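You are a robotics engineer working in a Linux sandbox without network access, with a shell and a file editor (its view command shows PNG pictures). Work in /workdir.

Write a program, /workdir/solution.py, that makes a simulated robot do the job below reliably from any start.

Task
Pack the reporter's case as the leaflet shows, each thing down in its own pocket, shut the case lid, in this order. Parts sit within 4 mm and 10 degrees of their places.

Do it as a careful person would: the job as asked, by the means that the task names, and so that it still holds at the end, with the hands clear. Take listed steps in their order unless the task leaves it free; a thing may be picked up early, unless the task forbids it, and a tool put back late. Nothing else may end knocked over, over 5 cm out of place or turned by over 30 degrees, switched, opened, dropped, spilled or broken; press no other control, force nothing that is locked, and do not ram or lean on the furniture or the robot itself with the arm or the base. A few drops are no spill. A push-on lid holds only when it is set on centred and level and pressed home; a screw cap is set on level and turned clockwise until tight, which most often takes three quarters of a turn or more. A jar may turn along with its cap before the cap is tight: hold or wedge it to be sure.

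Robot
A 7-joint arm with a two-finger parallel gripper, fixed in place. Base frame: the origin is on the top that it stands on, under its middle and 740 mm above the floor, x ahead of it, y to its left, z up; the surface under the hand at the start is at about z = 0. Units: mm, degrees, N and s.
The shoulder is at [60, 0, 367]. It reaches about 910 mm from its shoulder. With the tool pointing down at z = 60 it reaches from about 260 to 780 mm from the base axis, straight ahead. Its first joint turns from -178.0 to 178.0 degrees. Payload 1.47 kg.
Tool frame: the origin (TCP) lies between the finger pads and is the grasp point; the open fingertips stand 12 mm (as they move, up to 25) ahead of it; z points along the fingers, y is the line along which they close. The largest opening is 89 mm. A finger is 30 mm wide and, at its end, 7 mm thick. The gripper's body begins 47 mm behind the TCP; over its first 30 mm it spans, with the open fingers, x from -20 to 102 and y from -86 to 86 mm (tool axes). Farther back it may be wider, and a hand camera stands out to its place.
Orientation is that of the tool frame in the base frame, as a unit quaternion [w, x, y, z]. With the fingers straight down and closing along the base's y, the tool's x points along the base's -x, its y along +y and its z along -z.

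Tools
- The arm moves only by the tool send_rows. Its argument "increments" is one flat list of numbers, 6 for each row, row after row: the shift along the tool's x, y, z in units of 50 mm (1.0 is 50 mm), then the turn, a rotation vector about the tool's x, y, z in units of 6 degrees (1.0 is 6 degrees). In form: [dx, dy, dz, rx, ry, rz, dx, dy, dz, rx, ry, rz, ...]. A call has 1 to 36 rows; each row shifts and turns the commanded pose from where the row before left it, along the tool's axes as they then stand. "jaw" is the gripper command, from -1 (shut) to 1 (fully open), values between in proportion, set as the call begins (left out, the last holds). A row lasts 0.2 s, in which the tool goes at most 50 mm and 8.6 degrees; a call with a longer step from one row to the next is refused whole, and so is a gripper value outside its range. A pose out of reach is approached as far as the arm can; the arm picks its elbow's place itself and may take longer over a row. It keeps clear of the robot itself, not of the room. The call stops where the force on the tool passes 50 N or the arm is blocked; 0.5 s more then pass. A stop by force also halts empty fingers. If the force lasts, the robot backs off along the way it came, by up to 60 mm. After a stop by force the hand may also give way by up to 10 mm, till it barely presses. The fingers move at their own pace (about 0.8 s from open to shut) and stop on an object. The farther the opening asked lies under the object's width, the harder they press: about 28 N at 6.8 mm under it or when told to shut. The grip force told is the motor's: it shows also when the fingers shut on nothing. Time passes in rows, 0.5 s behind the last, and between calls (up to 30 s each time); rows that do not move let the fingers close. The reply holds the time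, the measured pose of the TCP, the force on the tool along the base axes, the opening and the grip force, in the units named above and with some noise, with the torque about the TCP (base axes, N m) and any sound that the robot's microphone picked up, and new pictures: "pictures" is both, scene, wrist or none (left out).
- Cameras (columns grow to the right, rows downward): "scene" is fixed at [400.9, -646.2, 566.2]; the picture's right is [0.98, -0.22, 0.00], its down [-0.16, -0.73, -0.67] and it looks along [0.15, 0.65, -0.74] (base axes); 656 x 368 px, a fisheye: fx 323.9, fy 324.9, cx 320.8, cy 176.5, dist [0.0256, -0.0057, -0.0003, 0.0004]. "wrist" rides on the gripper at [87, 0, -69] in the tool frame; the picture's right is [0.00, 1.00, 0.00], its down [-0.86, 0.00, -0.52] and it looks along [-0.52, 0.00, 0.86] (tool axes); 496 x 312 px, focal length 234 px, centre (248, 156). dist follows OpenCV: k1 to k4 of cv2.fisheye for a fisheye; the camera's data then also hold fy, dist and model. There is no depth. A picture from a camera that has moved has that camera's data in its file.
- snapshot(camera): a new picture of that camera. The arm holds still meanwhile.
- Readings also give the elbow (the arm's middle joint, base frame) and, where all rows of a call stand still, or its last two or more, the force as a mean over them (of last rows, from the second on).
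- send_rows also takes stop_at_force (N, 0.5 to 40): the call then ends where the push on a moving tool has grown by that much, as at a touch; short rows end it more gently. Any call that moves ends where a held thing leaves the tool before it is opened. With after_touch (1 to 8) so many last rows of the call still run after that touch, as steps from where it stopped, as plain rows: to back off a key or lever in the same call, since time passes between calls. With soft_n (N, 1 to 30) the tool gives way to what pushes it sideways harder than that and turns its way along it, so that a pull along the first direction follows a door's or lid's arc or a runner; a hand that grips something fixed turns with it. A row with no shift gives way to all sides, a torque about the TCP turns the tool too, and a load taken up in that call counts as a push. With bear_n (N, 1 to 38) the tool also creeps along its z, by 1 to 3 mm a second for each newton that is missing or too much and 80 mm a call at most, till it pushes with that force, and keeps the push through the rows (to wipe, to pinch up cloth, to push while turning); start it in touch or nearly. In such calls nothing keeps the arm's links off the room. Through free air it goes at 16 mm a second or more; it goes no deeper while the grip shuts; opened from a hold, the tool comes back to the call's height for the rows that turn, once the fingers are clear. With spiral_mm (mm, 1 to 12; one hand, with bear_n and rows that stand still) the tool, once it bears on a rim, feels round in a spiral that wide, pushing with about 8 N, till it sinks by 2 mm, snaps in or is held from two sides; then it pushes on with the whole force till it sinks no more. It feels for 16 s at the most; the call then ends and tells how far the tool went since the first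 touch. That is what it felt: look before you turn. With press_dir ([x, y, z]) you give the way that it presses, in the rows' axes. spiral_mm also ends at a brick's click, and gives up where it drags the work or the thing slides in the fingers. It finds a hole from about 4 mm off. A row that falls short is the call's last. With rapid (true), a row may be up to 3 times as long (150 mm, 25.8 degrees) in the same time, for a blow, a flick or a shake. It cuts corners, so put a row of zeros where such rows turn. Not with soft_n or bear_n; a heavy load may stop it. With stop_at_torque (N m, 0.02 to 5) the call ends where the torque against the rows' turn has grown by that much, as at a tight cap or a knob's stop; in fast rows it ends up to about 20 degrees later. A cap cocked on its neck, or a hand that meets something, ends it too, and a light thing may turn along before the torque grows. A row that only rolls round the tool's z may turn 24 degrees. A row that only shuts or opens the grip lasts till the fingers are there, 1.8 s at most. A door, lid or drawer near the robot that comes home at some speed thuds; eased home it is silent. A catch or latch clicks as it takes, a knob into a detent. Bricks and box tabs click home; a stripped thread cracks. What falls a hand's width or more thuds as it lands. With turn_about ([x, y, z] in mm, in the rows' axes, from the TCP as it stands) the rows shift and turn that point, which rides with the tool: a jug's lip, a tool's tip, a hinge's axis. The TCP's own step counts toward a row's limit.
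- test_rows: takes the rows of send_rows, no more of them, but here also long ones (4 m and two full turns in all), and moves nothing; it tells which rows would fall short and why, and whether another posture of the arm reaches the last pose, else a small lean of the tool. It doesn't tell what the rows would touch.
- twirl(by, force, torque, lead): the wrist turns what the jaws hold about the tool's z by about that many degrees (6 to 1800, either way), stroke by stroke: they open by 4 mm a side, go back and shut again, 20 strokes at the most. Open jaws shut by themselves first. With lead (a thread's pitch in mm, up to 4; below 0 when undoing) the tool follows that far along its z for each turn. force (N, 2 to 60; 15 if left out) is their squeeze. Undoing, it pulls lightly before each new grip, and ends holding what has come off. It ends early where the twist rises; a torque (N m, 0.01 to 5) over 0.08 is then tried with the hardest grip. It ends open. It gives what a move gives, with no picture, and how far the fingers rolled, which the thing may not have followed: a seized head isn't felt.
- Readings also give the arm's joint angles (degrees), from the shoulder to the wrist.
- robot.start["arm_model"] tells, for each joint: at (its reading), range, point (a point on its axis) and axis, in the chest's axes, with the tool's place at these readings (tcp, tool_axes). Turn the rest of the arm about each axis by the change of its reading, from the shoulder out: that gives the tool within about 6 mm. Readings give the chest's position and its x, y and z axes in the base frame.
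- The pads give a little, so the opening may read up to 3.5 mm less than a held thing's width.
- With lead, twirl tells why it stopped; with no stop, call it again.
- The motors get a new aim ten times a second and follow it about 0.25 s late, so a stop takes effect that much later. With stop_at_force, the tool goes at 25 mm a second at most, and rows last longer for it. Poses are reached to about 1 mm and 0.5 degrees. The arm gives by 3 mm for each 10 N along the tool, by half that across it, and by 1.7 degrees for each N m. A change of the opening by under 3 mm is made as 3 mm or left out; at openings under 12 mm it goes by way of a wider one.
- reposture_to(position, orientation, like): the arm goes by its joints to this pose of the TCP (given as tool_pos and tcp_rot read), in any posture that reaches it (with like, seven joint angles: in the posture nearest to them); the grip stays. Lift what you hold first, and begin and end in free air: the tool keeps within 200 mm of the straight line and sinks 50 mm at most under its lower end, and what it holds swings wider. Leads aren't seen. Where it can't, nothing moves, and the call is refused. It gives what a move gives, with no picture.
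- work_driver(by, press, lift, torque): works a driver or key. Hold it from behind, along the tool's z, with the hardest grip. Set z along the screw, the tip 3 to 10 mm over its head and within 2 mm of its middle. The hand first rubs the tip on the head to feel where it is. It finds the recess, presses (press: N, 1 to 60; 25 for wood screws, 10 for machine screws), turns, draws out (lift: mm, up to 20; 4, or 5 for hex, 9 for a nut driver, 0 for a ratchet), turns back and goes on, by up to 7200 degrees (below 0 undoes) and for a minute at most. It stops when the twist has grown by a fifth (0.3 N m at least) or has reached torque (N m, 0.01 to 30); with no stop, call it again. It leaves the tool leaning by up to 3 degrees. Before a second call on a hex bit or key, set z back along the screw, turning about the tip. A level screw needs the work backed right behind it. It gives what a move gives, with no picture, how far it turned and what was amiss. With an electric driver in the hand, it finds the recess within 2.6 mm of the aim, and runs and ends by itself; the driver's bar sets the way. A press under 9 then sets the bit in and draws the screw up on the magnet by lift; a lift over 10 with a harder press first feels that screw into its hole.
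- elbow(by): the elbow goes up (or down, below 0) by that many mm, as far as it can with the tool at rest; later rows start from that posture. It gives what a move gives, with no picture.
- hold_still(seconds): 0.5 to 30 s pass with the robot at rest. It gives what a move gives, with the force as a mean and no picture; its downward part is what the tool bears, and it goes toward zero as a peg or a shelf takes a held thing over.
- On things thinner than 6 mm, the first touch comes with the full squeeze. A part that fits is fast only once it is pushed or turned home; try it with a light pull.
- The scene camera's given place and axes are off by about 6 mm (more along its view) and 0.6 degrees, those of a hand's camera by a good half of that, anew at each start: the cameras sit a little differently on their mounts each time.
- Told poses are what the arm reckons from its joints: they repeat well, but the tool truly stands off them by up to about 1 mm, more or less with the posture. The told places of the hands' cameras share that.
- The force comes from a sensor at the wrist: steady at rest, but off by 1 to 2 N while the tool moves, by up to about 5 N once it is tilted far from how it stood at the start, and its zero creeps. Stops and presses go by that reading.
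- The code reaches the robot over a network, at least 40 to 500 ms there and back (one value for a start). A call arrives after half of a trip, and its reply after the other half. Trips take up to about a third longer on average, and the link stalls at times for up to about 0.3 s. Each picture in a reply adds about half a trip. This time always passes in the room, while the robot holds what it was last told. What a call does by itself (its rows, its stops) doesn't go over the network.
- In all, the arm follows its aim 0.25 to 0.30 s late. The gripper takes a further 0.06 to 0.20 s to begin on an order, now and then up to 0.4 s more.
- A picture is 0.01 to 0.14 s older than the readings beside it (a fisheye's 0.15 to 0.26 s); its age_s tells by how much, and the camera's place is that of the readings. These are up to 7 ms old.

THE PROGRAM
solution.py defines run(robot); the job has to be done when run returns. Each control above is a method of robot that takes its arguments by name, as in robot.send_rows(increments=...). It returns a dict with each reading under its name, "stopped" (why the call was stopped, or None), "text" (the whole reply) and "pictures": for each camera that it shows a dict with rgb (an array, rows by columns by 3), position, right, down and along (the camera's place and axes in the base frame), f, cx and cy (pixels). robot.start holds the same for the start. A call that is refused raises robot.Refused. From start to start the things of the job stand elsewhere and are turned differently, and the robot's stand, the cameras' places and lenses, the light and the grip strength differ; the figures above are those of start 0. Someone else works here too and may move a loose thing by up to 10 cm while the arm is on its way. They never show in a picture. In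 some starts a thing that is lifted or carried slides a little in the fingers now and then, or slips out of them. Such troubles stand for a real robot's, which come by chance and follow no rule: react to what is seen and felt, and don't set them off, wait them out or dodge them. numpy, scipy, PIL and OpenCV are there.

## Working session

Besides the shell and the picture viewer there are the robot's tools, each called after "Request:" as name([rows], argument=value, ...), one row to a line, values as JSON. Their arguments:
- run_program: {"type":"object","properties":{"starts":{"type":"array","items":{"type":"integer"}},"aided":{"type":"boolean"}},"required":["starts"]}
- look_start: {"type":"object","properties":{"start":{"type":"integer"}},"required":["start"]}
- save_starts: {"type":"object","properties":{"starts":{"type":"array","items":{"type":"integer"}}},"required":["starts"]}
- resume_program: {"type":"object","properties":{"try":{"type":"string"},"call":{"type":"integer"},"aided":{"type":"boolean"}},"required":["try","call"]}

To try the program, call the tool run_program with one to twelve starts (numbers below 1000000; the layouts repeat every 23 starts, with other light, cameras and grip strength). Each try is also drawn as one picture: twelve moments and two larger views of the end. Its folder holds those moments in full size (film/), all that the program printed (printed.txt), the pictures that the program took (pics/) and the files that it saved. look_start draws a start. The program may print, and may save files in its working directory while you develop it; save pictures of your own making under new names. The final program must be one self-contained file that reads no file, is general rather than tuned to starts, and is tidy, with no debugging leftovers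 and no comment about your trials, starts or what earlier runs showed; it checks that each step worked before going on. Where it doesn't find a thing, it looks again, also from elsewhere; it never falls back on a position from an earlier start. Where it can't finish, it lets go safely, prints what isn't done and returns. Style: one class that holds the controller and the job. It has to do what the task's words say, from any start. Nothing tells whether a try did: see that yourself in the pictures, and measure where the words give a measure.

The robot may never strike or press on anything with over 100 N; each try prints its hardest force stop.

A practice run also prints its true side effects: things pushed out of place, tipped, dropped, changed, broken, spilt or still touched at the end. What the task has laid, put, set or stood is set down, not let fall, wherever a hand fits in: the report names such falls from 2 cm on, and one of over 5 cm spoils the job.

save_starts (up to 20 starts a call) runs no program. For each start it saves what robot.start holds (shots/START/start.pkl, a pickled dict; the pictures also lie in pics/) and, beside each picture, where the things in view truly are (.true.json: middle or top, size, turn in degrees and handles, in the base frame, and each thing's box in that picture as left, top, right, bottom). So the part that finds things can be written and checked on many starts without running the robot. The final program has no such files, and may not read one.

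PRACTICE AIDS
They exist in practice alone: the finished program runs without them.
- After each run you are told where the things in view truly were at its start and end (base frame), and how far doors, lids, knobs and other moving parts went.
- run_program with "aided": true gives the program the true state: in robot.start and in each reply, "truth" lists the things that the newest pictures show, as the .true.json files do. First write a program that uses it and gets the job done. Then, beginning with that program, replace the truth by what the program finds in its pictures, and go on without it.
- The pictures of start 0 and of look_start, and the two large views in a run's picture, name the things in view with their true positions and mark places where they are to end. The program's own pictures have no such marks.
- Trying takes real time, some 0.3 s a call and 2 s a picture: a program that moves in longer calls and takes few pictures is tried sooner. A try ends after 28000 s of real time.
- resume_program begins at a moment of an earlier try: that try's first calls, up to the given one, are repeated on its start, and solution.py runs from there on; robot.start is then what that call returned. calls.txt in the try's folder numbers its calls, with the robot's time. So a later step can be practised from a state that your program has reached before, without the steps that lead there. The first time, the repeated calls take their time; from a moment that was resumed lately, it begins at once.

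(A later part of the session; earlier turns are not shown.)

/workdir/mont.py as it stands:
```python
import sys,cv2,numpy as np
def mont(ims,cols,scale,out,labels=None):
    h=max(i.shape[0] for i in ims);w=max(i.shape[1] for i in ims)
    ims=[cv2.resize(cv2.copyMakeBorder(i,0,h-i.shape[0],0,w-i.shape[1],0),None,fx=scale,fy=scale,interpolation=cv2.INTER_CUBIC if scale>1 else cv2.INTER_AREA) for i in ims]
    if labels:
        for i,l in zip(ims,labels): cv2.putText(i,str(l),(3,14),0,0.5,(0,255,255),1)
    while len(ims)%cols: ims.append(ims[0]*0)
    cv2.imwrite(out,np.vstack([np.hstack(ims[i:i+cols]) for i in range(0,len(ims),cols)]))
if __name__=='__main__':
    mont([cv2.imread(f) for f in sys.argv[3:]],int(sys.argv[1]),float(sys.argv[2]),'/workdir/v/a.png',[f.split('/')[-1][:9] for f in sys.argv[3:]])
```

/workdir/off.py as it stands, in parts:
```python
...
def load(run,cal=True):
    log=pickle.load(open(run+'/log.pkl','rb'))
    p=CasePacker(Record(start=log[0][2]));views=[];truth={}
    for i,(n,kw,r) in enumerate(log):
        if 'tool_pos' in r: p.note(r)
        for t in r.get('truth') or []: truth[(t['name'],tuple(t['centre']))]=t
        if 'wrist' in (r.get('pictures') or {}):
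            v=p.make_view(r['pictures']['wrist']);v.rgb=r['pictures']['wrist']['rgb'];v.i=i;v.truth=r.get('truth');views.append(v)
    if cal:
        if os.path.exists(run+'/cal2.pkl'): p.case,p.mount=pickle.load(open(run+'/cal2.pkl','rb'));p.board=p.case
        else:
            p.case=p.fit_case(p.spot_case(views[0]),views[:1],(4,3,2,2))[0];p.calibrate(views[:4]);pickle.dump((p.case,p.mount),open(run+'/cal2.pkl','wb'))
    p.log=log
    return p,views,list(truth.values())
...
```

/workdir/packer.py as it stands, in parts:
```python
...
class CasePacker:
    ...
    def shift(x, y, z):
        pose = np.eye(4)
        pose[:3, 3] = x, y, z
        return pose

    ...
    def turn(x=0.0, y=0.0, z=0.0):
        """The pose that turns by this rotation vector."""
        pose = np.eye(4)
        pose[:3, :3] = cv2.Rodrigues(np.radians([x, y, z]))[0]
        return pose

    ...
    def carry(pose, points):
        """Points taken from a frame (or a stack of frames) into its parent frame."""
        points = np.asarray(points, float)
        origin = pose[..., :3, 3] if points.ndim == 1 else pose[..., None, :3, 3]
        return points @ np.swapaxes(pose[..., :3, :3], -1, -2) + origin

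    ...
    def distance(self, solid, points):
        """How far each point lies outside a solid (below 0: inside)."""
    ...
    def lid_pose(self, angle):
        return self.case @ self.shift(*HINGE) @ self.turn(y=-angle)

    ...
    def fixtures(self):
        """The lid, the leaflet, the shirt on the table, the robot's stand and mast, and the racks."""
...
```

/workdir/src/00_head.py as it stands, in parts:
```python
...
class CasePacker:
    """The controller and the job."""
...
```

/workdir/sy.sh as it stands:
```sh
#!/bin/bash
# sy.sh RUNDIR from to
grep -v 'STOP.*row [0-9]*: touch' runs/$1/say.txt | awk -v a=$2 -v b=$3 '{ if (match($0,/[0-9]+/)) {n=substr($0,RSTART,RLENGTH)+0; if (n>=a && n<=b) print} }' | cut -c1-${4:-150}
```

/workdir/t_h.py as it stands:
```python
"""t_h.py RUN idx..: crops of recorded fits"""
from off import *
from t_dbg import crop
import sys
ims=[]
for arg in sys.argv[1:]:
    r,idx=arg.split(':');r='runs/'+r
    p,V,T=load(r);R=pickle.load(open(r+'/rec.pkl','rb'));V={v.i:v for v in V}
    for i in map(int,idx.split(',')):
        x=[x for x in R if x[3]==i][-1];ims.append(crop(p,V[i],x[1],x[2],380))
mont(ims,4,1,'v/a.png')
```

Request:
run_program(starts=[13,15,0,3,9,10,11,14], aided=true)

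```text
start 13: the program ran to its end; ended at 780 s after 398 calls; force stops 0; side effects: none; picture: runs/021_start13/film.png
truly, at the start (base frame, mm): field recorder middle [746.0, 21.0, 25.0], turned 174.0 degrees; interview microphone middle [671.0, -135.0, 26.0], turned 135.0 degrees; teal battery pack middle [727.0, -106.0, 25.0], turned -67.0 degrees; green spare cell middle [690.0, -35.0, 35.0], turned 177.0 degrees; green spare cell middle [644.0, -243.0, 35.0], turned -174.0 degrees; green spare cell middle [557.0, -109.0, 35.0], turned -145.0 degrees; barrel adaptor middle [299.0, 193.0, 36.0], turned -91.0 degrees; barrel adaptor middle [226.0, 219.0, 40.0], turned 135.0 degrees; barrel adaptor middle [332.0, 320.0, 36.0], turned 55.0 degrees; red card wallet middle [372.0, 380.0, 31.0], turned -92.0 degrees; blue card wallet middle [225.0, 269.0, 36.0], turned -47.0 degrees; white card wallet middle [276.0, 400.0, 31.0], turned -93.0 degrees; gaffer tape roll middle [361.0, 268.0, 23.0], turned -114.0 degrees; purple earphone pod middle [226.0, 372.0, 23.0], turned -151.0 degrees; yellow wind muff middle [457.0, 344.0, 33.0], turned 98.0 degrees; news cube middle [170.0, 327.0, 27.0], turned 104.0 degrees
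truly, at the end (base frame, mm): case lid middle [515.0, 112.0, 74.0], turned to -0.0 degrees (shut 0.0, open 105.0); orange reporter case middle [526.0, 123.0, 30.0], turned 135.0 degrees; grey parts board middle [509.0, 106.0, 14.0], turned 135.0 degrees
truly, parts that move: case lid turns from 0 (shut) to 105 (open) degrees: -0 at the start, -0 to -0 on the way, -0 at the end
[36] REFIND cell; [224]  STUCK 70.2 [1.9, 3.1, -14.4, 0.12, -0.22, 0.19]; [225]  STUCK 73.3 [-2.9, -1.1, -12.0, 0.01, 0.08, 0.1]; [226]  STUCK 76.6 [-1.3, -1.6, -12.4, -0.14, 0.0, 0.22]; [227]  STUCK 79.5 [-2.3, -2.3, -11.4, -0.07, -0.07, -0.04]; [228]  STUCK 79.9 [1.4, 2.1, -20.0, 0.02, -0.13, 0.05]; [229]  STUCK 80.3 [-0.7, -0.5, -19.4, -0.02, -0.12, 0.06]; [230]  STUCK 82.3 [-1.5, -1.9, -13.1, -0.08, -0.01, 0.01]; [231]  STUCK 83.6 [0.2, 0.3, -17.0, 0.12, -0.13, 0.01]; [232]  STUCK 89.0 [0.0, 0.2, 0.0, -0.02, 0.0, 0.01]; [249]  tap 3 off [-1.24, -0.08, 23.01] [-0.9, -0.1, 0.8] 12.; [253]  tap 4 off [0.86, -1.06, 23.91] [-0.4, 0.3, 0.3] 12.0; [257]  tap 5 off [-0.69, 0.61, 22.92] [-0.7, -0.1, 0.9] 12.0; [261]  tap 6 off [-0.58, -0.8, 23.11] [-0.6, 0.2, 0.0] 12.0; [265]  tap 7 off [0.44, 1.11, 22.5] [-0.7, -0.1, 0.0] 12.0; [269]  tap 8 off [2.99, -0.26, 22.2] [-0.4, 0.3, -0.2] 12.0; [27
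[397] lid 14 gap 0.04
The case is packed and shut.
END t=780 calls=399 real=1154 takes=19 retaps=9

start 15: the program ran to its end; ended at 945 s after 401 calls; force stops 0; side effects: none; picture: runs/021_start15/film.png
truly, at the start (base frame, mm): field recorder middle [809.0, 2.0, 25.0], turned -12.0 degrees; interview microphone middle [636.0, -100.0, 26.0], turned 135.0 degrees; teal battery pack middle [692.0, -84.0, 25.0], turned 130.0 degrees; green spare cell middle [585.0, -102.0, 35.0], turned -95.0 degrees; barrel adaptor middle [226.0, 219.0, 40.0], turned 135.0 degrees; barrel adaptor middle [225.0, 376.0, 36.0], turned -131.0 degrees; barrel adaptor middle [414.0, 357.0, 36.0], turned -116.0 degrees; red card wallet middle [245.0, 255.0, 31.0], turned -138.0 degrees; blue card wallet middle [220.0, 434.0, 31.0], turned 163.0 degrees; white card wallet middle [382.0, 384.0, 31.0], turned -59.0 degrees; gaffer tape roll middle [334.0, 301.0, 23.0], turned 13.0 degrees; purple earphone pod middle [272.0, 393.0, 23.0], turned 135.0 degrees; yellow wind muff middle [318.0, 427.0, 33.0], turned 138.0 degrees; news cube middle [264.0, 488.0, 27.0], turned 175.0 degrees; case lid middle [372.0, 40.0, 142.0], turned to 105.0 degrees (shut 0.0, open 105.0); teal t-shirt middle [-73.0, 399.0, 36.0], its own corners (two of the hem, then the upper outer ends) [[-129.0, 348.0, 1.0], [-89.0, 425.0, 2.0], [10.0, 356.0, 10.0], [-158.0, 407.0, 1.0]], the middle of its top edge [27.0, 418.0, 2.0], 17% lying open
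truly, at the end (base frame, mm): case lid middle [479.0, 147.0, 74.0], turned to -0.0 degrees (shut 0.0, open 105.0); orange reporter case middle [490.0, 158.0, 30.0], turned 135.0 degrees; grey parts board middle [474.0, 142.0, 14.0], turned 135.0 degrees
truly, parts that move: case lid turns from 0 (shut) to 105 (open) degrees: 105 at the start, -0 to 105 on the way, -0 at the end
  #146 STOP send_rows in row 5: the arm was blocked (forearm; [148] REFIND cell;   #164 STOP send_rows in row 5: the arm was blocked (forearm; [166] REFIND cell
[400] lid 14 gap 0.74
The case is packed and shut.
END t=945 calls=402 real=1310 takes=22 retaps=1

start 0: the program ran to its end; ended at 761 s after 386 calls; force stops 0; side effects: none; picture: runs/021_start0/film.png
truly, at the start (base frame, mm): field recorder middle [500.0, -604.0, 25.0], turned -82.0 degrees; interview microphone middle [329.0, -520.0, 26.0], turned 90.0 degrees; teal battery pack middle [392.0, -456.0, 25.0], turned -68.0 degrees; green spare cell middle [216.0, -454.0, 25.0], turned -16.0 degrees; green spare cell middle [216.0, -598.0, 25.0], turned -127.0 degrees; green spare cell middle [294.0, -565.0, 35.0], turned 32.0 degrees; green spare cell middle [390.0, -573.0, 35.0], turned 99.0 degrees; barrel adaptor middle [384.0, -29.0, 36.0], turned -97.0 degrees; barrel adaptor middle [434.0, 85.0, 36.0], turned 35.0 degrees; barrel adaptor middle [265.0, 95.0, 40.0], turned 90.0 degrees; red card wallet middle [502.0, 205.0, 16.0], turned 175.0 degrees; blue card wallet middle [310.0, 199.0, 16.0], turned -4.0 degrees; white card wallet middle [454.0, 147.0, 31.0], turned -179.0 degrees; gaffer tape roll middle [521.0, 110.0, 23.0], turned -52.0 degrees; purple earphone pod middle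 [400.0, 160.0, 23.0], turned -86.0 degrees; yellow wind muff middle [532.0, 25.0, 33.0], turned -62.0 degrees
truly, at the end (base frame, mm): case lid middle [393.0, -236.0, 74.0], turned to -0.0 degrees (shut 0.0, open 105.0); orange reporter case middle [408.0, -236.0, 30.0], turned 90.0 degrees; grey parts board middle [385.0, -235.0, 14.0], turned 90.0 degrees
truly, parts that move: case lid turns from 0 (shut) to 105 (open) degrees: -0 at the start, -0 to -0 on the way, -0 at the end
[39] REFIND battery; [83] REFIND recorder; [239] REFUSED [48.0, 12.1, 1.8, 137.5, -20.6, 57.2, -20.0] [; [363]  tap 3 off [-0.45, -0.93, -1.09] [0.6, 0.4, 1.4] 40.5
[384] lid 14 gap 0.24
The case is packed and shut.
END t=761 calls=386 real=1098 takes=21 retaps=3

start 3: the program ran to its end; ended at 728 s after 350 calls; force stops 0; side effects: none; picture: runs/021_start3/film.png
truly, at the start (base frame, mm): field recorder middle [530.0, -560.0, 25.0], turned -180.0 degrees; interview microphone middle [329.0, -520.0, 26.0], turned 90.0 degrees; teal battery pack middle [405.0, -525.0, 25.0], turned 90.0 degrees; green spare cell middle [195.0, -612.0, 7.0], turned 92.0 degrees; green spare cell middle [370.0, -438.0, 35.0], turned -38.0 degrees; green spare cell middle [257.0, -406.0, 35.0], turned 30.0 degrees; green spare cell middle [229.0, -535.0, 35.0], turned 152.0 degrees; barrel adaptor middle [357.0, 133.0, 36.0], turned 71.0 degrees; barrel adaptor middle [297.0, -22.0, 36.0], turned -37.0 degrees; barrel adaptor middle [447.0, 74.0, 36.0], turned 127.0 degrees; red card wallet middle [343.0, -51.0, 31.0], turned 48.0 degrees; blue card wallet middle [481.0, -45.0, 31.0], turned 23.0 degrees; white card wallet middle [298.0, 101.0, 31.0], turned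 142.0 degrees; gaffer tape roll middle [399.0, 14.0, 23.0], turned 20.0 degrees; purple earphone pod middle [534.0, 173.0, 20.0], turned 151.0 degrees; yellow wind muff middle [533.0, -6.0, 33.0], turned -95.0 degrees
truly, at the end (base frame, mm): case lid middle [393.0, -235.0, 74.0], turned to -0.0 degrees (shut 0.0, open 105.0); orange reporter case middle [408.0, -235.0, 30.0], turned 90.0 degrees; grey parts board middle [385.0, -235.0, 14.0], turned 90.0 degrees
truly, parts that move: case lid turns from 0 (shut) to 105 (open) degrees: -0 at the start, -0 to -0 on the way, -0 at the end
[148] REFUSED [-54.0, 38.8, 0.5, 103.9, -55.0, 28.9, -81.4] 
[348] lid 14 gap -0.16
The case is packed and shut.
END t=728 calls=350 real=1078 takes=19 retaps=1

start 9: the program ran to its end; ended at 1011 s after 442 calls; force stops 0; side effects: none; picture: runs/021_start9/film.png
truly, at the start (base frame, mm): field recorder middle [779.0, 0.0, 25.0], turned -110.0 degrees; interview microphone middle [636.0, -100.0, 26.0], turned 135.0 degrees; teal battery pack middle [693.0, -49.0, 25.0], turned 135.0 degrees; green spare cell middle [574.0, -198.0, 25.0], turned -10.0 degrees; green spare cell middle [663.0, 46.0, 35.0], turned 143.0 degrees; green spare cell middle [465.0, -120.0, 7.0], turned 136.0 degrees; green spare cell middle [624.0, -232.0, 35.0], turned 140.0 degrees; barrel adaptor middle [283.0, 224.0, 36.0], turned -91.0 degrees; barrel adaptor middle [374.0, 453.0, 36.0], turned -48.0 degrees; barrel adaptor middle [303.0, 346.0, 36.0], turned 38.0 degrees; red card wallet middle [191.0, 407.0, 31.0], turned -158.0 degrees; blue card wallet middle [95.0, 368.0, 6.0], turned -133.0 degrees; white card wallet middle [280.0, 504.0, 31.0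], turned -169.0 degrees; gaffer tape roll middle [449.0, 402.0, 20.0], turned 139.0 degrees; purple earphone pod middle [257.0, 434.0, 23.0], turned 75.0 degrees; yellow wind muff middle [358.0, 393.0, 33.0], turned -156.0 degrees
truly, at the end (base frame, mm): case lid middle [479.0, 147.0, 74.0], turned to -0.0 degrees (shut 0.0, open 105.0); orange reporter case middle [490.0, 158.0, 30.0], turned 135.0 degrees; grey parts board middle [474.0, 142.0, 14.0], turned 135.0 degrees
truly, parts that move: case lid turns from 0 (shut) to 105 (open) degrees: -0 at the start, -0 to -0 on the way, -0 at the end
  #144 STOP send_rows in row 5: the arm was blocked (forearm; [146] REFIND cell;   #162 STOP send_rows in row 5: the arm was blocked (forearm; [164] REFIND cell; [309] REFUSED [72.0, 23.4, 0.3, 159.7, 26.3, -40.1, 2.1] [51; [321] REFIND blue wallet
[440] lid 14 gap 0.14
The case is packed and shut.
END t=1011 calls=442 real=1388 takes=25 retaps=0

start 10: the program ran to its end; ended at 786 s after 341 calls; force stops 0; side effects: none; picture: runs/021_start10/film.png
truly, at the start (base frame, mm): field recorder middle [821.0, -20.0, 25.0], turned 91.0 degrees; interview microphone middle [706.0, -170.0, 26.0], turned 135.0 degrees; teal battery pack middle [764.0, -120.0, 25.0], turned 135.0 degrees; green spare cell middle [690.0, -198.0, 35.0], turned -46.0 degrees; green spare cell middle [707.0, -114.0, 35.0], turned 116.0 degrees; green spare cell middle [772.0, -182.0, 35.0], turned 142.0 degrees; barrel adaptor middle [346.0, 417.0, 36.0], turned -53.0 degrees; barrel adaptor middle [407.0, 364.0, 36.0], turned 25.0 degrees; barrel adaptor middle [388.0, 295.0, 36.0], turned -5.0 degrees; red card wallet middle [315.0, 237.0, 35.0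], turned 135.0 degrees; blue card wallet middle [340.0, 144.0, 31.0], turned 152.0 degrees; white card wallet middle [253.0, 325.0, 31.0], turned 119.0 degrees; gaffer tape roll middle [406.0, 208.0, 23.0], turned 49.0 degrees; purple earphone pod middle [525.0, 335.0, 19.0], turned 15.0 degrees; yellow wind muff middle [327.0, 334.0, 33.0], turned -140.0 degrees; news cube middle [416.0, 436.0, 25.0], turned -3.0 degrees
truly, at the end (base frame, mm): case lid middle [550.0, 76.0, 74.0], turned to -0.0 degrees (shut 0.0, open 105.0); orange reporter case middle [561.0, 87.0, 30.0], turned 135.0 degrees; grey parts board middle [544.0, 71.0, 14.0], turned 135.0 degrees
truly, parts that move: case lid turns from 0 (shut) to 105 (open) degrees: -0 at the start, -0 to -0 on the way, -0 at the end

[340] lid 14 gap 0.04
The case is packed and shut.
END t=786 calls=342 real=1141 takes=19 retaps=0

start 11: the program ran to its end; ended at 722 s after 323 calls; force stops 0; side effects: none; picture: runs/021_start11/film.png
truly, at the start (base frame, mm): field recorder middle [820.0, -80.0, 25.0], turned -26.0 degrees; interview microphone middle [736.0, -133.0, 20.0], turned -43.0 degrees; teal battery pack middle [689.0, -157.0, 25.0], turned 141.0 degrees; green spare cell middle [590.0, -171.0, 35.0], turned 8.0 degrees; green spare cell middle [626.0, -30.0, 35.0], turned 65.0 degrees; green spare cell middle [612.0, -69.0, 35.0], turned 160.0 degrees; green spare cell middle [572.0, -233.0, 35.0], turned 109.0 degrees; barrel adaptor middle [223.0, 340.0, 36.0], turned -6.0 degrees; barrel adaptor middle [333.0, 203.0, 36.0], turned 91.0 degrees; barrel adaptor middle [392.0, 264.0, 36.0], turned -46.0 degrees; red card wallet middle [352.0, 409.0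, 31.0], turned 65.0 degrees; blue card wallet middle [175.0, 246.0, 31.0], turned -121.0 degrees; white card wallet middle [142.0, 285.0, 31.0], turned -140.0 degrees; gaffer tape roll middle [268.0, 410.0, 23.0], turned -165.0 degrees; purple earphone pod middle [281.0, 285.0, 23.0], turned -121.0 degrees; yellow wind muff middle [359.0, 338.0, 33.0], turned 63.0 degrees
truly, at the end (base frame, mm): case lid middle [480.0, 77.0, 74.0], turned to -0.0 degrees (shut 0.0, open 105.0); orange reporter case middle [491.0, 87.0, 30.0], turned 135.0 degrees; grey parts board middle [474.0, 71.0, 14.0], turned 135.0 degrees
truly, parts that move: case lid turns from 0 (shut) to 105 (open) degrees: -0 at the start, -0 to -0 on the way, -0 at the end
[66] REFIND recorder
[322] lid 14 gap 0.34
The case is packed and shut.
END t=722 calls=324 real=1028 takes=18 retaps=0

start 14: the program ran to its end; ended at 761 s after 341 calls; force stops 0; side effects: none; picture: runs/021_start14/film.png
truly, at the start (base frame, mm): field recorder middle [804.0, -101.0, 24.0], turned -156.0 degrees; interview microphone middle [636.0, -100.0, 26.0], turned 135.0 degrees; teal battery pack middle [672.0, -10.0, 25.0], turned 135.0 degrees; green spare cell middle [508.0, -114.0, 35.0], turned 99.0 degrees; green spare cell middle [596.0, -204.0, 35.0], turned -175.0 degrees; green spare cell middle [617.0, -12.0, 35.0], turned 118.0 degrees; green spare cell middle [731.0, -66.0, 35.0], turned 112.0 degrees; barrel adaptor middle [206.0, 284.0, 36.0], turned -170.0 degrees; barrel adaptor middle [257.0, 450.0, 36.0], turned 160.0 degrees; barrel adaptor middle [155.0, 290.0, 40.0], turned 135.0 degrees; red card wallet middle [324.0, 511.0, 31.0], turned -139.0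 degrees; blue card wallet middle [296.0, 473.0, 31.0], turned -172.0 degrees; white card wallet middle [423.0, 353.0, 31.0], turned 166.0 degrees; gaffer tape roll middle [166.0, 368.0, 23.0], turned 57.0 degrees; purple earphone pod middle [299.0, 374.0, 23.0], turned -84.0 degrees; yellow wind muff middle [330.0, 287.0, 33.0], turned 87.0 degrees
truly, at the end (base frame, mm): case lid middle [479.0, 147.0, 74.0], turned to -0.0 degrees (shut 0.0, open 105.0); orange reporter case middle [490.0, 158.0, 30.0], turned 135.0 degrees; grey parts board middle [474.0, 142.0, 14.0], turned 135.0 degrees
truly, parts that move: case lid turns from 0 (shut) to 105 (open) degrees: -0 at the start, -0 to -0 on the way, -0 at the end
[35] REFIND cell; [85] REFUSED [-14.1, 67.0, -2.2, 43.9, 19.2, 70.4, 136.0] [2; [94] REFIND recorder
[339] lid 14 gap 0.64
The case is packed and shut.
END t=760 calls=341 real=1089 takes=18 retaps=0
```

```bash
cd /workdir; python3 - <<'EOF'
import pickle
for r,ii in (('021_start15',(140,141,142,143,144,145,164)),('021_start9',(141,143,144,162))):
    L=pickle.load(open('runs/%s/log.pkl'%r,'rb'))
    for i in ii: 
        x=L[i][2];print(r,i,L[i][0],x['stopped'],x['tool_pos'],x['joint angles'],x['contact_force'])
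EOF
./sy.sh 021_start15 125 200 170 | grep -v 'in hand\| case ' ; ./sy.sh 021_start13 218 295 170 | grep -v STUCK
```

```text
021_start15 140 send_rows None [668.5, -55.6, 85.5] [-4.8, 46.0, -0.5, 91.5, 0.3, 42.6, -35.3] [0.5, 0.1, -0.4]
021_start15 141 send_rows None [668.6, -55.3, 85.8] [-4.8, 46.0, -0.5, 91.5, 0.3, 42.6, -35.3] [0.6, 0.0, -0.4]
021_start15 142 send_rows None [668.6, -55.3, 85.8] [-4.8, 46.0, -0.5, 91.5, 0.3, 42.6, -35.3] [0.6, 0.1, -0.5]
021_start15 143 reposture_to None [654.5, -63.4, 81.3] [-6.0, 39.5, -0.6, 109.9, 72.6, 18.5, 76.0] [0.0, -0.1, -0.3]
021_start15 144 send_rows None [654.7, -63.3, 81.3] [-6.0, 39.5, -0.6, 109.9, 72.5, 18.5, 76.0] [0.0, 0.0, -0.2]
021_start15 145 send_rows None [655.5, -63.9, 81.3] [-6.0, 39.6, -0.7, 109.7, 72.3, 18.6, 76.2] [0.1, -0.1, -0.5]
021_start15 164 send_rows stopped in row 5: the arm was blocked (forearm on something outside); the commanded pose is now the measured one [669.7, -64.1, 81.1] [-7.2, 41.3, 1.0, 107.1, 71.8, 17.4, 76.2] [0.1, -0.2, -0.4]
021_start9 141 reposture_to None [655.0, -63.8, 81.4] [-6.7, 39.6, 0.0, 109.8, 72.5, 18.3, 75.5] [-0.1, 0.6, 0.3]
021_start9 143 send_rows None [655.0, -63.7, 81.3] [-6.6, 39.6, 0.0, 109.8, 72.5, 18.3, 75.4] [0.1, 0.4, 0.2]
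021_start9 144 send_rows stopped in row 5: the arm was blocked (forearm on something outside); the commanded pose is now the measured one [669.0, -64.8, 81.1] [-6.7, 41.2, 0.3, 107.2, 73.0, 17.7, 75.1] [-0.3, 0.3, 0.1]
021_start9 162 send_rows stopped in row 5: the arm was blocked (forearm on something outside); the commanded pose is now the measured one [669.8, -64.0, 82.4] [-6.0, 41.2, -0.3, 107.1, 73.2, 17.9, 75.5] [-0.7, 0.9, 1.7]
[125]  seen [-0.3, -0.16, 0.0] 0.0 score [0.77, 0.2, 0.77]
[125] take cell cost 6.96 to [10.0, -280.0, 17.0] lean 0.0 0.0
[129]  seen [-0.19, 0.29, 0.0] -0.0 score [0.77, 0.38, 0.47]
[132]  grip 13.6 [0.2, 0.1, -0.4]
[138]  tap 0 off [-0.3, 0.21, 0.15] [0.5, 0.0, -0.2] 13.6
[141]  seen [0.28, 0.11, 0.0] -0.0 score [0.84, 0.51, 0.59]
[141] take cell cost 52.02 to [10.0, -280.0, 34.5] lean 30.0 60.0
[144]  seen [0.15, -0.36, 0.0] 0.0 score [0.81, 0.8, 0.81]
  #146 STOP send_rows in row 5: the arm was blocked (forearm on something outside) [0.1, 0.3, -0.3]
[148] REFIND cell
[159] search 5 missing []
[159]  found [([10.2, -280.4, 17.0], 90, False)]
[159] take cell cost 81.86 to [10.0, -280.0, 34.5] lean 30.0 60.0
[162]  seen [-0.12, -0.29, 0.0] 0.0 score [0.73, 0.72, 0.74]
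  #164 STOP send_rows in row 5: the arm was blocked (forearm on something outside) [0.1, -0.2, -0.4]
[166] REFIND cell
[177] search 5 missing []
[177]  found [([10.4, -280.3, 17.0], 90, False)]
[177] take cell cost 4.8 to [85.0, -220.0, 17.0] lean 0.0 0.0
[180]  seen [-0.25, -0.05, 0.0] 0.0 score [0.82, 0.48, 0.48]
[183]  grip 13.6 [0.2, 0.1, 0.0]
[189]  tap 0 off [0.14, -0.31, -0.1] [0.4, 0.0, 0.6] 13.6
[192]  seen [-0.3, 0.01, 0.0] -0.0 score [0.85, 0.22, 0.51]
[192] take cell cost 49.64 to [85.0, -220.0, 34.5] lean 30.0 60.0
[195]  seen [-0.36, -0.23, 0.0] 0.0 score [0.73, 0.66, 0.73]
[198]  grip 13.6 [-0.3, 0.0, 0.3]
[219]  seen [4.64, 4.16, 0.09] -0.6 score [0.7, 0.72, 0.7]
[222]  grip 12.3 [-0.8, 0.8, 0.0]
[235]  in hand () [0.02, 0.49, -0.0] [0.0, 0.0, 0.0] [0.69, 0.49, 0.46, 0.48, 0.61, 0.37, 0.33]
[235]  case [0.05, -0.45] -0.08 0.95 61
[237]  tap 0 off [-0.03, 0.13, 30.42] [-0.1, 0.1, -0.4] 12.0
[238]  in hand (np.float64(24.0), 46.5) [0.83, -0.08, 6.46] [-0.0, 1.13, 0.0] [0.64, 0.56, 0.62, 0.71, 0.57, 0.57, 0.39]
[238]  case [-0.19, 0.12] -0.04 1.0 48
[241]  tap 1 off [-0.34, 0.35, 23.31] [-0.8, 0.1, 0.7] 12.0
[242]  in hand (np.float64(24.0), 46.5) [-0.0, -0.03, 0.0] [-0.0, 0.0, 0.0] [0.85, 0.68, 0.64, 0.49, 0.76, 0.61, 0.67]
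[242]  case [0.65, -0.19] 0.06 1.0 49
[245]  tap 2 off [1.17, -0.11, 23.11] [-0.7, 0.0, 0.1] 12.0
[246]  in hand (np.float64(24.0), 46.5) [-0.01, 0.14, 0.0] [-0.0, 0.0, 0.0] [0.82, 0.7, 0.49, 0.47, 0.75, 0.56, 0.75]
[246]  case [-0.3, 0.31] -0.1 0.98 48
[249]  tap 3 off [-1.24, -0.08, 23.01] [-0.9, -0.1, 0.8] 12.0
[250]  in hand (np.float64(24.0), 46.5) [-0.0, -0.19, 0.0] [-0.0, 0.0, 0.0] [0.82, 0.68, 0.68, 0.52, 0.73, 0.6, 0.67]
[250]  case [0.35, -0.51] 0.1 0.96 47
[253]  tap 4 off [0.86, -1.06, 23.91] [-0.4, 0.3, 0.3] 12.0
[254]  in hand (np.float64(24.0), 46.5) [-0.01, 0.2, 0.0] [0.0, 0.0, 0.0] [0.85, 0.72, 0.72, 0.53, 0.79, 0.54, 0.79]
[254]  case [-0.74, 0.55] -0.13 1.0 51
[257]  tap 5 off [-0.69, 0.61, 22.92] [-0.7, -0.1, 0.9] 12.0
[258]  in hand (np.float64(24.0), 46.5) [-0.01, -0.08, 0.0] [-0.0, 0.0, 0.0] [0.76, 0.61, 0.61, 0.47, 0.71, 0.65, 0.66]
[258]  case [0.78, -0.51] 0.16 1.0 49
[261]  tap 6 off [-0.58, -0.8, 23.11] [-0.6, 0.2, 0.0] 12.0
[262]  in hand (np.float64(24.0), 46.5) [-0.01, 0.06, 0.0] [0.0, 0.0, 0.0] [0.81, 0.71, 0.49, 0.49, 0.76, 0.53, 0.77]
[262]  case [-0.13, 0.15] -0.05 0.98 49
[265]  tap 7 off [0.44, 1.11, 22.5] [-0.7, -0.1, 0.0] 12.0
[266]  in hand (np.float64(24.0), 46.5) [-0.01, -0.04, 0.0] [-0.0, 0.0, 0.0] [0.78, 0.69, 0.46, 0.44, 0.69, 0.72, 0.64]
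[266]  case [-0.13, -0.04] -0.04 1.0 48
[269]  tap 8 off [2.99, -0.26, 22.2] [-0.4, 0.3, -0.2] 12.0
[270]  in hand (np.float64(24.0), 46.5) [-0.0, -0.09, 0.0] [-0.0, 0.0, 0.0] [0.72, 0.65, 0.64, 0.43, 0.71, 0.53, 0.71]
[270]  case [0.24, 0.06] 0.01 1.0 47
[273]  tap 9 off [-2.05, -0.1, 22.4] [-0.3, 0.2, -0.4] 12.0
[274]  in hand (np.float64(24.0), 46.5) [0.0, -0.1, -0.0] [-0.0, 0.0, 0.0] [0.8, 0.72, 0.51, 0.5, 0.72, 0.71, 0.59]
[274]  case [-0.38, -0.06] -0.01 0.98 48
[279]  in hand () [-9.05, 0.21, 1.35] [0.0, 0.0, 0.0] [0.33, 0.23, 0.21, 0.14, 0.4, 0.11, 0.65]
[281]  in hand () [0.0, 0.03, -0.0] [0.0, 0.0, 0.0] [0.88, 0.78, 0.78, 0.42, 0.8, 0.8, 0.57]
[283]  tap 0 off [-0.34, -0.01, 0.02] [-1.2, -0.1, 0.3] 12.0
[286]  seen [-0.35, -0.36, 0.0] -0.26 score [0.82, 0.82, 0.82]
[286] take blue wallet cost 7.81 to pocket lean 0.0 0.0
[289]  seen [0.28, 0.24, 0.0] 0.39 score [0.85, 0.85, 0.65]
[292]  grip 12.0 [-0.3, 0.4, -0.2]
```

```bash
cd /workdir && for r in 13 0 9 11 14; do echo == $r; grep -B2 -A3 REFIND runs/021_start$r/say.txt | grep -v ' case \|STOP' | cut -c1-150; done; ./sy.sh 021_start0 340 370 170
```

```text
== 13
[32] take battery cost 7.27 to pocket lean 0.0 0.0
[36]  seen [0.34, 0.77, 0.0] 0.47 score [0.8, 0.79, 0.54]
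[36] REFIND cell
[47] search 5 missing []
[47]  found [([28.2, -227.6, 34.5], 0, False)]
== 0
[35]  seen [-0.24, -1.07, 0.0] -2.48 score [0.52, 0.49, 0.4]
[39] REFIND battery
[50] search 5 missing []
[50]  found [([48.4, -266.4, 25.0], 0, False)]
--
[80] take recorder cost 16.53 to pocket lean 7.5 7.5
[83]  seen [0.58, 0.02, 0.0] 0.26 score [0.26, 0.08, 0.26]
[83] REFIND recorder
[94] search 5 missing []
[94]  found [([115.4, -369.0, 25.0], 0, False)]
== 9
[142]  seen [-0.42, -0.25, 0.0] 0.0 score [0.87, 0.87, 0.87]
[146] REFIND cell
[157] search 5 missing []
[157]  found [([9.6, -281.3, 17.0], 90, False)]
--
[160]  seen [-0.46, 0.07, 0.0] -0.0 score [0.8, 0.8, 0.8]
[164] REFIND cell
[175] search 5 missing []
[175]  found [([9.7, -281.2, 17.0], 90, False)]
--
[317] take blue wallet cost 9.46 to pocket lean 0.0 0.0
[321]  seen [-5.41, -7.32, 0.0] 0.39 score [0.05, -0.07, 0.16]
[321] REFIND blue wallet
[332] search 5 missing []
[332]  found [([40.1, 297.4, 31.0], 0, False)]
== 11
[63] take recorder cost 19.13 to pocket lean 7.5 7.5
[66]  seen [0.12, 0.02, 0.0] 0.06 score [0.24, 0.12, 0.23]
[66] REFIND recorder
[77] search 5 missing []
[77]  found [([138.3, -352.0, 25.0], 0, False)]
== 14
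[32] take battery cost 7.27 to pocket lean 0.0 0.0
[35]  seen [-0.07, 0.79, 0.0] -0.52 score [0.85, 0.85, 0.85]
[35] REFIND cell
[46] search 5 missing []
[46]  found [([35.0, -329.1, 34.5], 0, False)]
--
[91]  tap 0 off [-0.05, -0.05, 0.5] [0.5, 0.0, -2.4] 50.0
[94]  seen [1.73, -0.73, 0.0] 1.36 score [0.12, 0.12, 0.12]
[94] REFIND recorder
[106] search 5 missing []
[106]  found [([58.5, -86.2, 49.0], 0, True)]
[342]  seen [-0.19, -0.65, 0.0] 0.01 score [0.82, 0.82, 0.82]
[345]  grip 40.8 [0.6, 0.4, 0.6]
[349]  in hand () [-0.18, 0.58, 0.05] [-0.0, 0.0, -0.0] [0.88, 0.82, 0.15, 0.08, 0.81, 0.82, 0.81]
[349]  case [0.18, -0.21] 0.0 0.88 15
[351]  tap 0 off [-1.0, -0.37, 12.99] [1.0, -0.1, 0.4] 40.5
[352]  in hand (np.float64(37.0), 46.5) [0.78, 0.04, 2.97] [-0.0, -1.28, -0.0] [0.11, 0.65, 0.65, 0.12, 0.48, 0.48, -0.01]
[352]  case [0.0, 0.0] 0.0 0.0 0
[355]  tap 1 off [-0.26, -0.51, 9.26] [0.5, 0.5, 1.4] 40.8
[356]  in hand (np.float64(37.0), 46.5) [-0.03, -0.01, 0.01] [0.0, 0.0, 0.0] [0.65, 0.6, 0.09, 0.02, 0.58, 0.58, 0.58]
[356]  case [0.0, 0.0] 0.0 0.0 0
[359]  tap 2 off [0.71, 0.27, 9.16] [-0.3, 0.7, 1.8] 40.5
[360]  in hand (np.float64(37.0), 46.5) [-0.03, -0.18, -0.13] [-0.0, 2.18, -0.0] [0.63, 0.63, 0.08, -0.0, 0.57, 0.56, 0.57]
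[360]  case [0.0, 0.0] 0.0 0.0 0
[363]  tap 3 off [-0.45, -0.93, -1.09] [0.6, 0.4, 1.4] 40.5
[366]  seen [1.46, 1.72, 0.0] 0.0 score [0.82, 0.82, 0.31]
```

```bash
cd /workdir && export OMP_NUM_THREADS=1 && python3 t_h.py 021_start13:219,235,242,281 021_start0:35,83 021_start11:66 021_start14:94 && cat t_dbg.py | head -30
```

```text
from off import *
import sys
from t_det import NAME
def crop(p,v,kind,pose,S=330,solids=[],reach=2):
    c=pose[:3,3];u=p.project(v,c);h=max(SHAPES[kind][1])*0.75*v.focal/norm(p.eye(v)-c)*(1.25 if max(SHAPES[kind][1])<48 else 1)
    k=2*h/S;M=np.array([[k,0,u[0]-h],[0,k,u[1]-h]])
    im=cv2.warpAffine(v.rgb[:,:,::-1],M,(S,S),flags=cv2.INTER_CUBIC|cv2.WARP_INVERSE_MAP)
    for f in p.edges_of(kind,pose,[v],reach,solids):
        P=p.project(v,p.carry(pose,f.points));Q=P+f.across*f.offsets[:,None]
        for a,b,t in zip((P-u+h)/k,(Q-u+h)/k,f.trust):
            if t>.2: cv2.line(im,tuple(np.round(a).astype(int)),tuple(np.round(b).astype(int)),(0,0,255),1)
            cv2.circle(im,tuple(np.round(a).astype(int)),1,(0,255,0) if t>.2 else (255,0,0),-1)
    cv2.putText(im,'#%d %.2f c%.2f'%(v.i,p.match(kind,pose,[v],solids)[0],p.colour_match(kind,pose[None],v)[0]),(2,12),0,.45,(0,255,255))
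    return im
if __name__=='__main__':
  ims=[]
  for arg in sys.argv[1:]:
    kind,s=arg.split(':');r=[r for r in SURVEYS if r.endswith('start'+s)][0]
    p,V,T=load(r)
    for k,pose,l in pickle.load(open(r+'/things.pkl','rb')):
        if k==kind: ims+=([crop(p,v,k,pose) for v in V[4:] if p.in_sight(v,pose[None,:3,3],[])[0]]+[np.zeros((330,330,3),np.uint8)]*5)[:5]
  mont(ims,5,1,'v/a.png')
```

View /workdir/v/a.png

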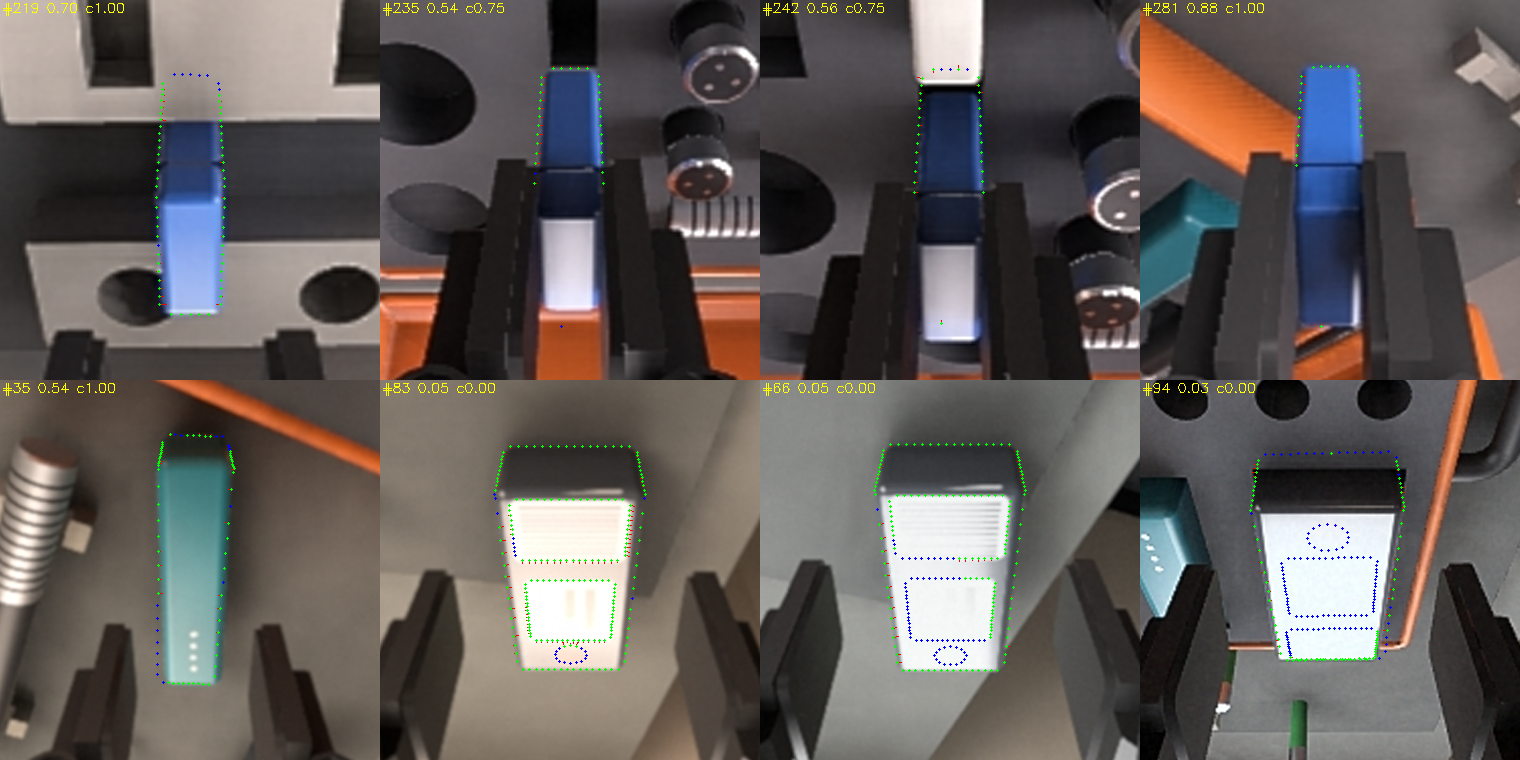

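```bash
cd /workdir && export OMP_NUM_THREADS=1 && cat > t_x.py <<'EOF'
from off import *
import collections
for r in sorted(glob.glob('runs/021*')+glob.glob('runs/013*')+glob.glob('runs/011*')):
    if not os.path.exists(r+'/log.pkl'): continue
    L=pickle.load(open(r+'/log.pkl','rb'));p=CasePacker(Record(start=L[0][2]));p.case,p.mount=pickle.load(open(r+'/cal2.pkl','rb'));p.board=p.case
    S=p.fixtures();out=[]
    for i,(n,kw,x) in enumerate(L[:-12]):
        j=x['joint angles']
        el=p.shift(*p.shoulder)@p.turn(z=j[0])@p.turn(y=j[1])@p.turn(z=j[2])@p.shift(52.5,0,293)
        w=el@p.turn(y=j[3])@p.shift(-77.5,0,342.5)@p.turn(z=j[4])
        pts=p.carry(w,[(0,y,z) for y in(-50,0,50) for z in (0,-50,-100)])
        D=np.array([p.distance(s,pts) for s in [S[0]]+S[-2:]])
        d=D.min(0).reshape(3,3).min(1);out.append((i,*d))
        if x.get('stopped') and 'blocked' in x['stopped']:
            print('  BLOCK',i,D.argmin(0),D.min(0).round(),x['text'][:400].replace('\n',' | ') if i<150 and '15' in r else '')
            if '15' in r and i<150:
                print(L[i][1]); print('corner in wrist',p.carry(inv(w)@p.lid_pose(105),[(194,-155,0),(194,-155,36),(210,-35,17)]).round())
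    out=np.array(out);print(r,[(int(out[out[:,k].argmin(),0]),round(out[:,k].min())) for k in (1,2,3)])
EOF
python3 t_x.py; grep -A3 '^\[35\]' runs/021_start0/say.txt; python3 - <<'EOF'
import pickle
L=pickle.load(open('/workdir/runs/021_start0/log.pkl','rb'))
for i in range(34,42):
    x=L[i][2];print(i,x['stopped'],x['tool_pos'],x['grip_width'],x['contact_force'],[(t['centre'],t.get('yaw_deg'),) for t in x.get('truth') or [] if 'batt' in t['name']])
print([t for t in L[35][2]['truth'] if 'batt' in t['name']])
EOF
```

```text
runs/011_start0 [(115, 67), (182, 76), (182, 67)]
runs/011_start1 [(114, 65), (137, 80), (152, 67)]
runs/011_start12 [(112, 64), (112, 79), (135, 80)]
runs/011_start3 [(388, 64), (66, 86), (90, 96)]
runs/013_start2 [(58, 66), (142, 72), (142, 56)]
runs/013_start4 [(142, 41), (60, 80), (128, 78)]
runs/013_start5 [(73, 65), (73, 80), (289, 96)]
runs/013_start6 [(59, 65), (59, 84), (182, 66)]
runs/013_start7 [(296, 37), (148, 82), (184, 79)]
runs/013_start8 [(68, 58), (68, 73), (312, 95)]
runs/021_start0 [(77, 66), (161, 75), (161, 66)]
runs/021_start10 [(69, 64), (70, 84), (145, 87)]
runs/021_start11 [(60, 65), (60, 81), (113, 88)]
runs/021_start13 [(74, 65), (98, 81), (98, 68)]
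runs/021_start14 [(74, 68), (74, 80), (157, 87)]
  BLOCK 146 [1 1 1 1 1 1 1 1 1] [ 41.  82. 126.  86. 112. 150. 134. 152. 183.] time: 362.1 | tool_pos: [670.0, -64.6, 81.0] | tcp_rot: [0.259, -0.248, 0.931, 0.063] | contact_force: [0.1, 0.3, -0.3] | torque: [-0.01, 0.02, -0.03] | grip_width: 24.0 | grip_force: 0.0 | joint angles: [-6.1, 41.4, -0.3, 106.9, 72.8, 18.1, 75.9] | elbow: [292.0, -24.8, 551.8] | joints allow a turn about the tool's z of: [100.0, -350.0] | the forearm leant on something, up to 56 N | chest position: [0.2, 0.1, 367.0] | c
{'increments': [2.2737367544323206e-15, 1.1368683772161603e-15, 0.09599999999999909, 0.0, 0.0, 0.0, -1.1368683772161603e-15, -1.1368683772161603e-15, 0.09600000000000136, 0.0, 0.0, 0.0, -1.1368683772161603e-15, -1.1368683772161603e-15, 0.09599999999999966, 0.0, 0.0, 0.0, 0.0, 0.0, 0.09599999999999909, 0.0, 0.0, 0.0, 1.1368683772161603e-15, 0.0, 0.09599999999999909, 0.0, 0.0, 0.0, -2.2737367544323206e-15, -1.1368683772161603e-15, 0.09600000000000022, 0.0, 0.0, 0.0, 2.2737367544323206e-15, -1.1368683772161603e-15, 0.09599999999999909, 0.0, 0.0, 0.0, -1.1368683772161603e-15, -1.1368683772161603e-15, 0.09600000000000079, 0.0, 0.0, 0.0, 1.1368683772161603e-15, 0.0, 0.09600000000000022, 0.0, 0.0, 0.0, -2.2737367544323206e-15, -1.1368683772161603e-15, 0.09600000000000022, 0.0, 0.0, 0.0], 'stop_at_force': 5.0}
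corner in wrist [[   2.  -81.   27.]
 [ -17. -112.   24.]
 [  83. -145.  -39.]]
  BLOCK 164 [1 1 1 1 1 1 1 1 1] [ 41.  82. 126.  85. 112. 150. 134. 152. 182.] 
runs/021_start15 [(164, 41), (132, 70), (132, 46)]
runs/021_start3 [(59, 65), (59, 86), (82, 96)]
  BLOCK 144 [1 1 1 1 1 1 1 1 1] [ 41.  82. 126.  85. 112. 151. 134. 152. 183.] 
  BLOCK 162 [1 1 1 1 1 1 1 1 1] [ 42.  82. 126.  86. 113. 151. 135. 153. 184.] 
runs/021_start9 [(144, 41), (129, 74), (129, 57)]
[35]  seen [-0.24, -1.07, 0.0] -2.48 score [0.52, 0.49, 0.4]
  #37 STOP send_rows in row 9: touch [0.3, -0.3, 0.9]
[39] REFIND battery
[50]  case [0.13, 0.38] 0.07 0.94 1018
34 None [391.8, -454.7, 100.2] 33.9 [-0.1, 0.0, 0.3] [([392.0, -456.0, 25.0], None)]
35 None [391.7, -455.5, 100.2] 33.9 [-0.2, -0.2, 0.4] [([392.0, -456.0, 25.0], None)]
36 None [391.3, -456.7, 99.8] 33.9 [0.0, -0.1, 0.5] [([392.0, -456.0, 25.0], None)]
37 stopped in row 9: the force on the tool changed by as much as was asked; the commanded pose now lies on the row's line, as far along as the tool got [391.5, -457.0, 64.5] 33.9 [0.3, -0.3, 0.9] [([433.0, -501.0, 25.0], None)]
38 None [391.2, -456.9, 64.5] 33.9 [0.2, -0.2, 0.5] [([433.0, -501.0, 25.0], None)]
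39 None [391.7, -456.0, 112.7] 33.9 [-0.1, -0.1, 0.3] [([433.0, -501.0, 25.0], None)]
40 None [391.5, -457.0, 112.4] 0.0 [0.0, -0.3, 0.4] [([433.0, -501.0, 25.0], None)]
41 None [391.5, -403.1, 165.2] 0.0 [-0.1, -0.4, 0.4] [([433.0, -501.0, 25.0], None)]
[{'name': 'teal battery pack', 'centre': [392.0, -456.0, 25.0], 'size': [100.0, 24.0, 30.0], 'yaw': -68.0, 'tilt': 0, 'foot_top_z': [10.0, 40.0]}]
```

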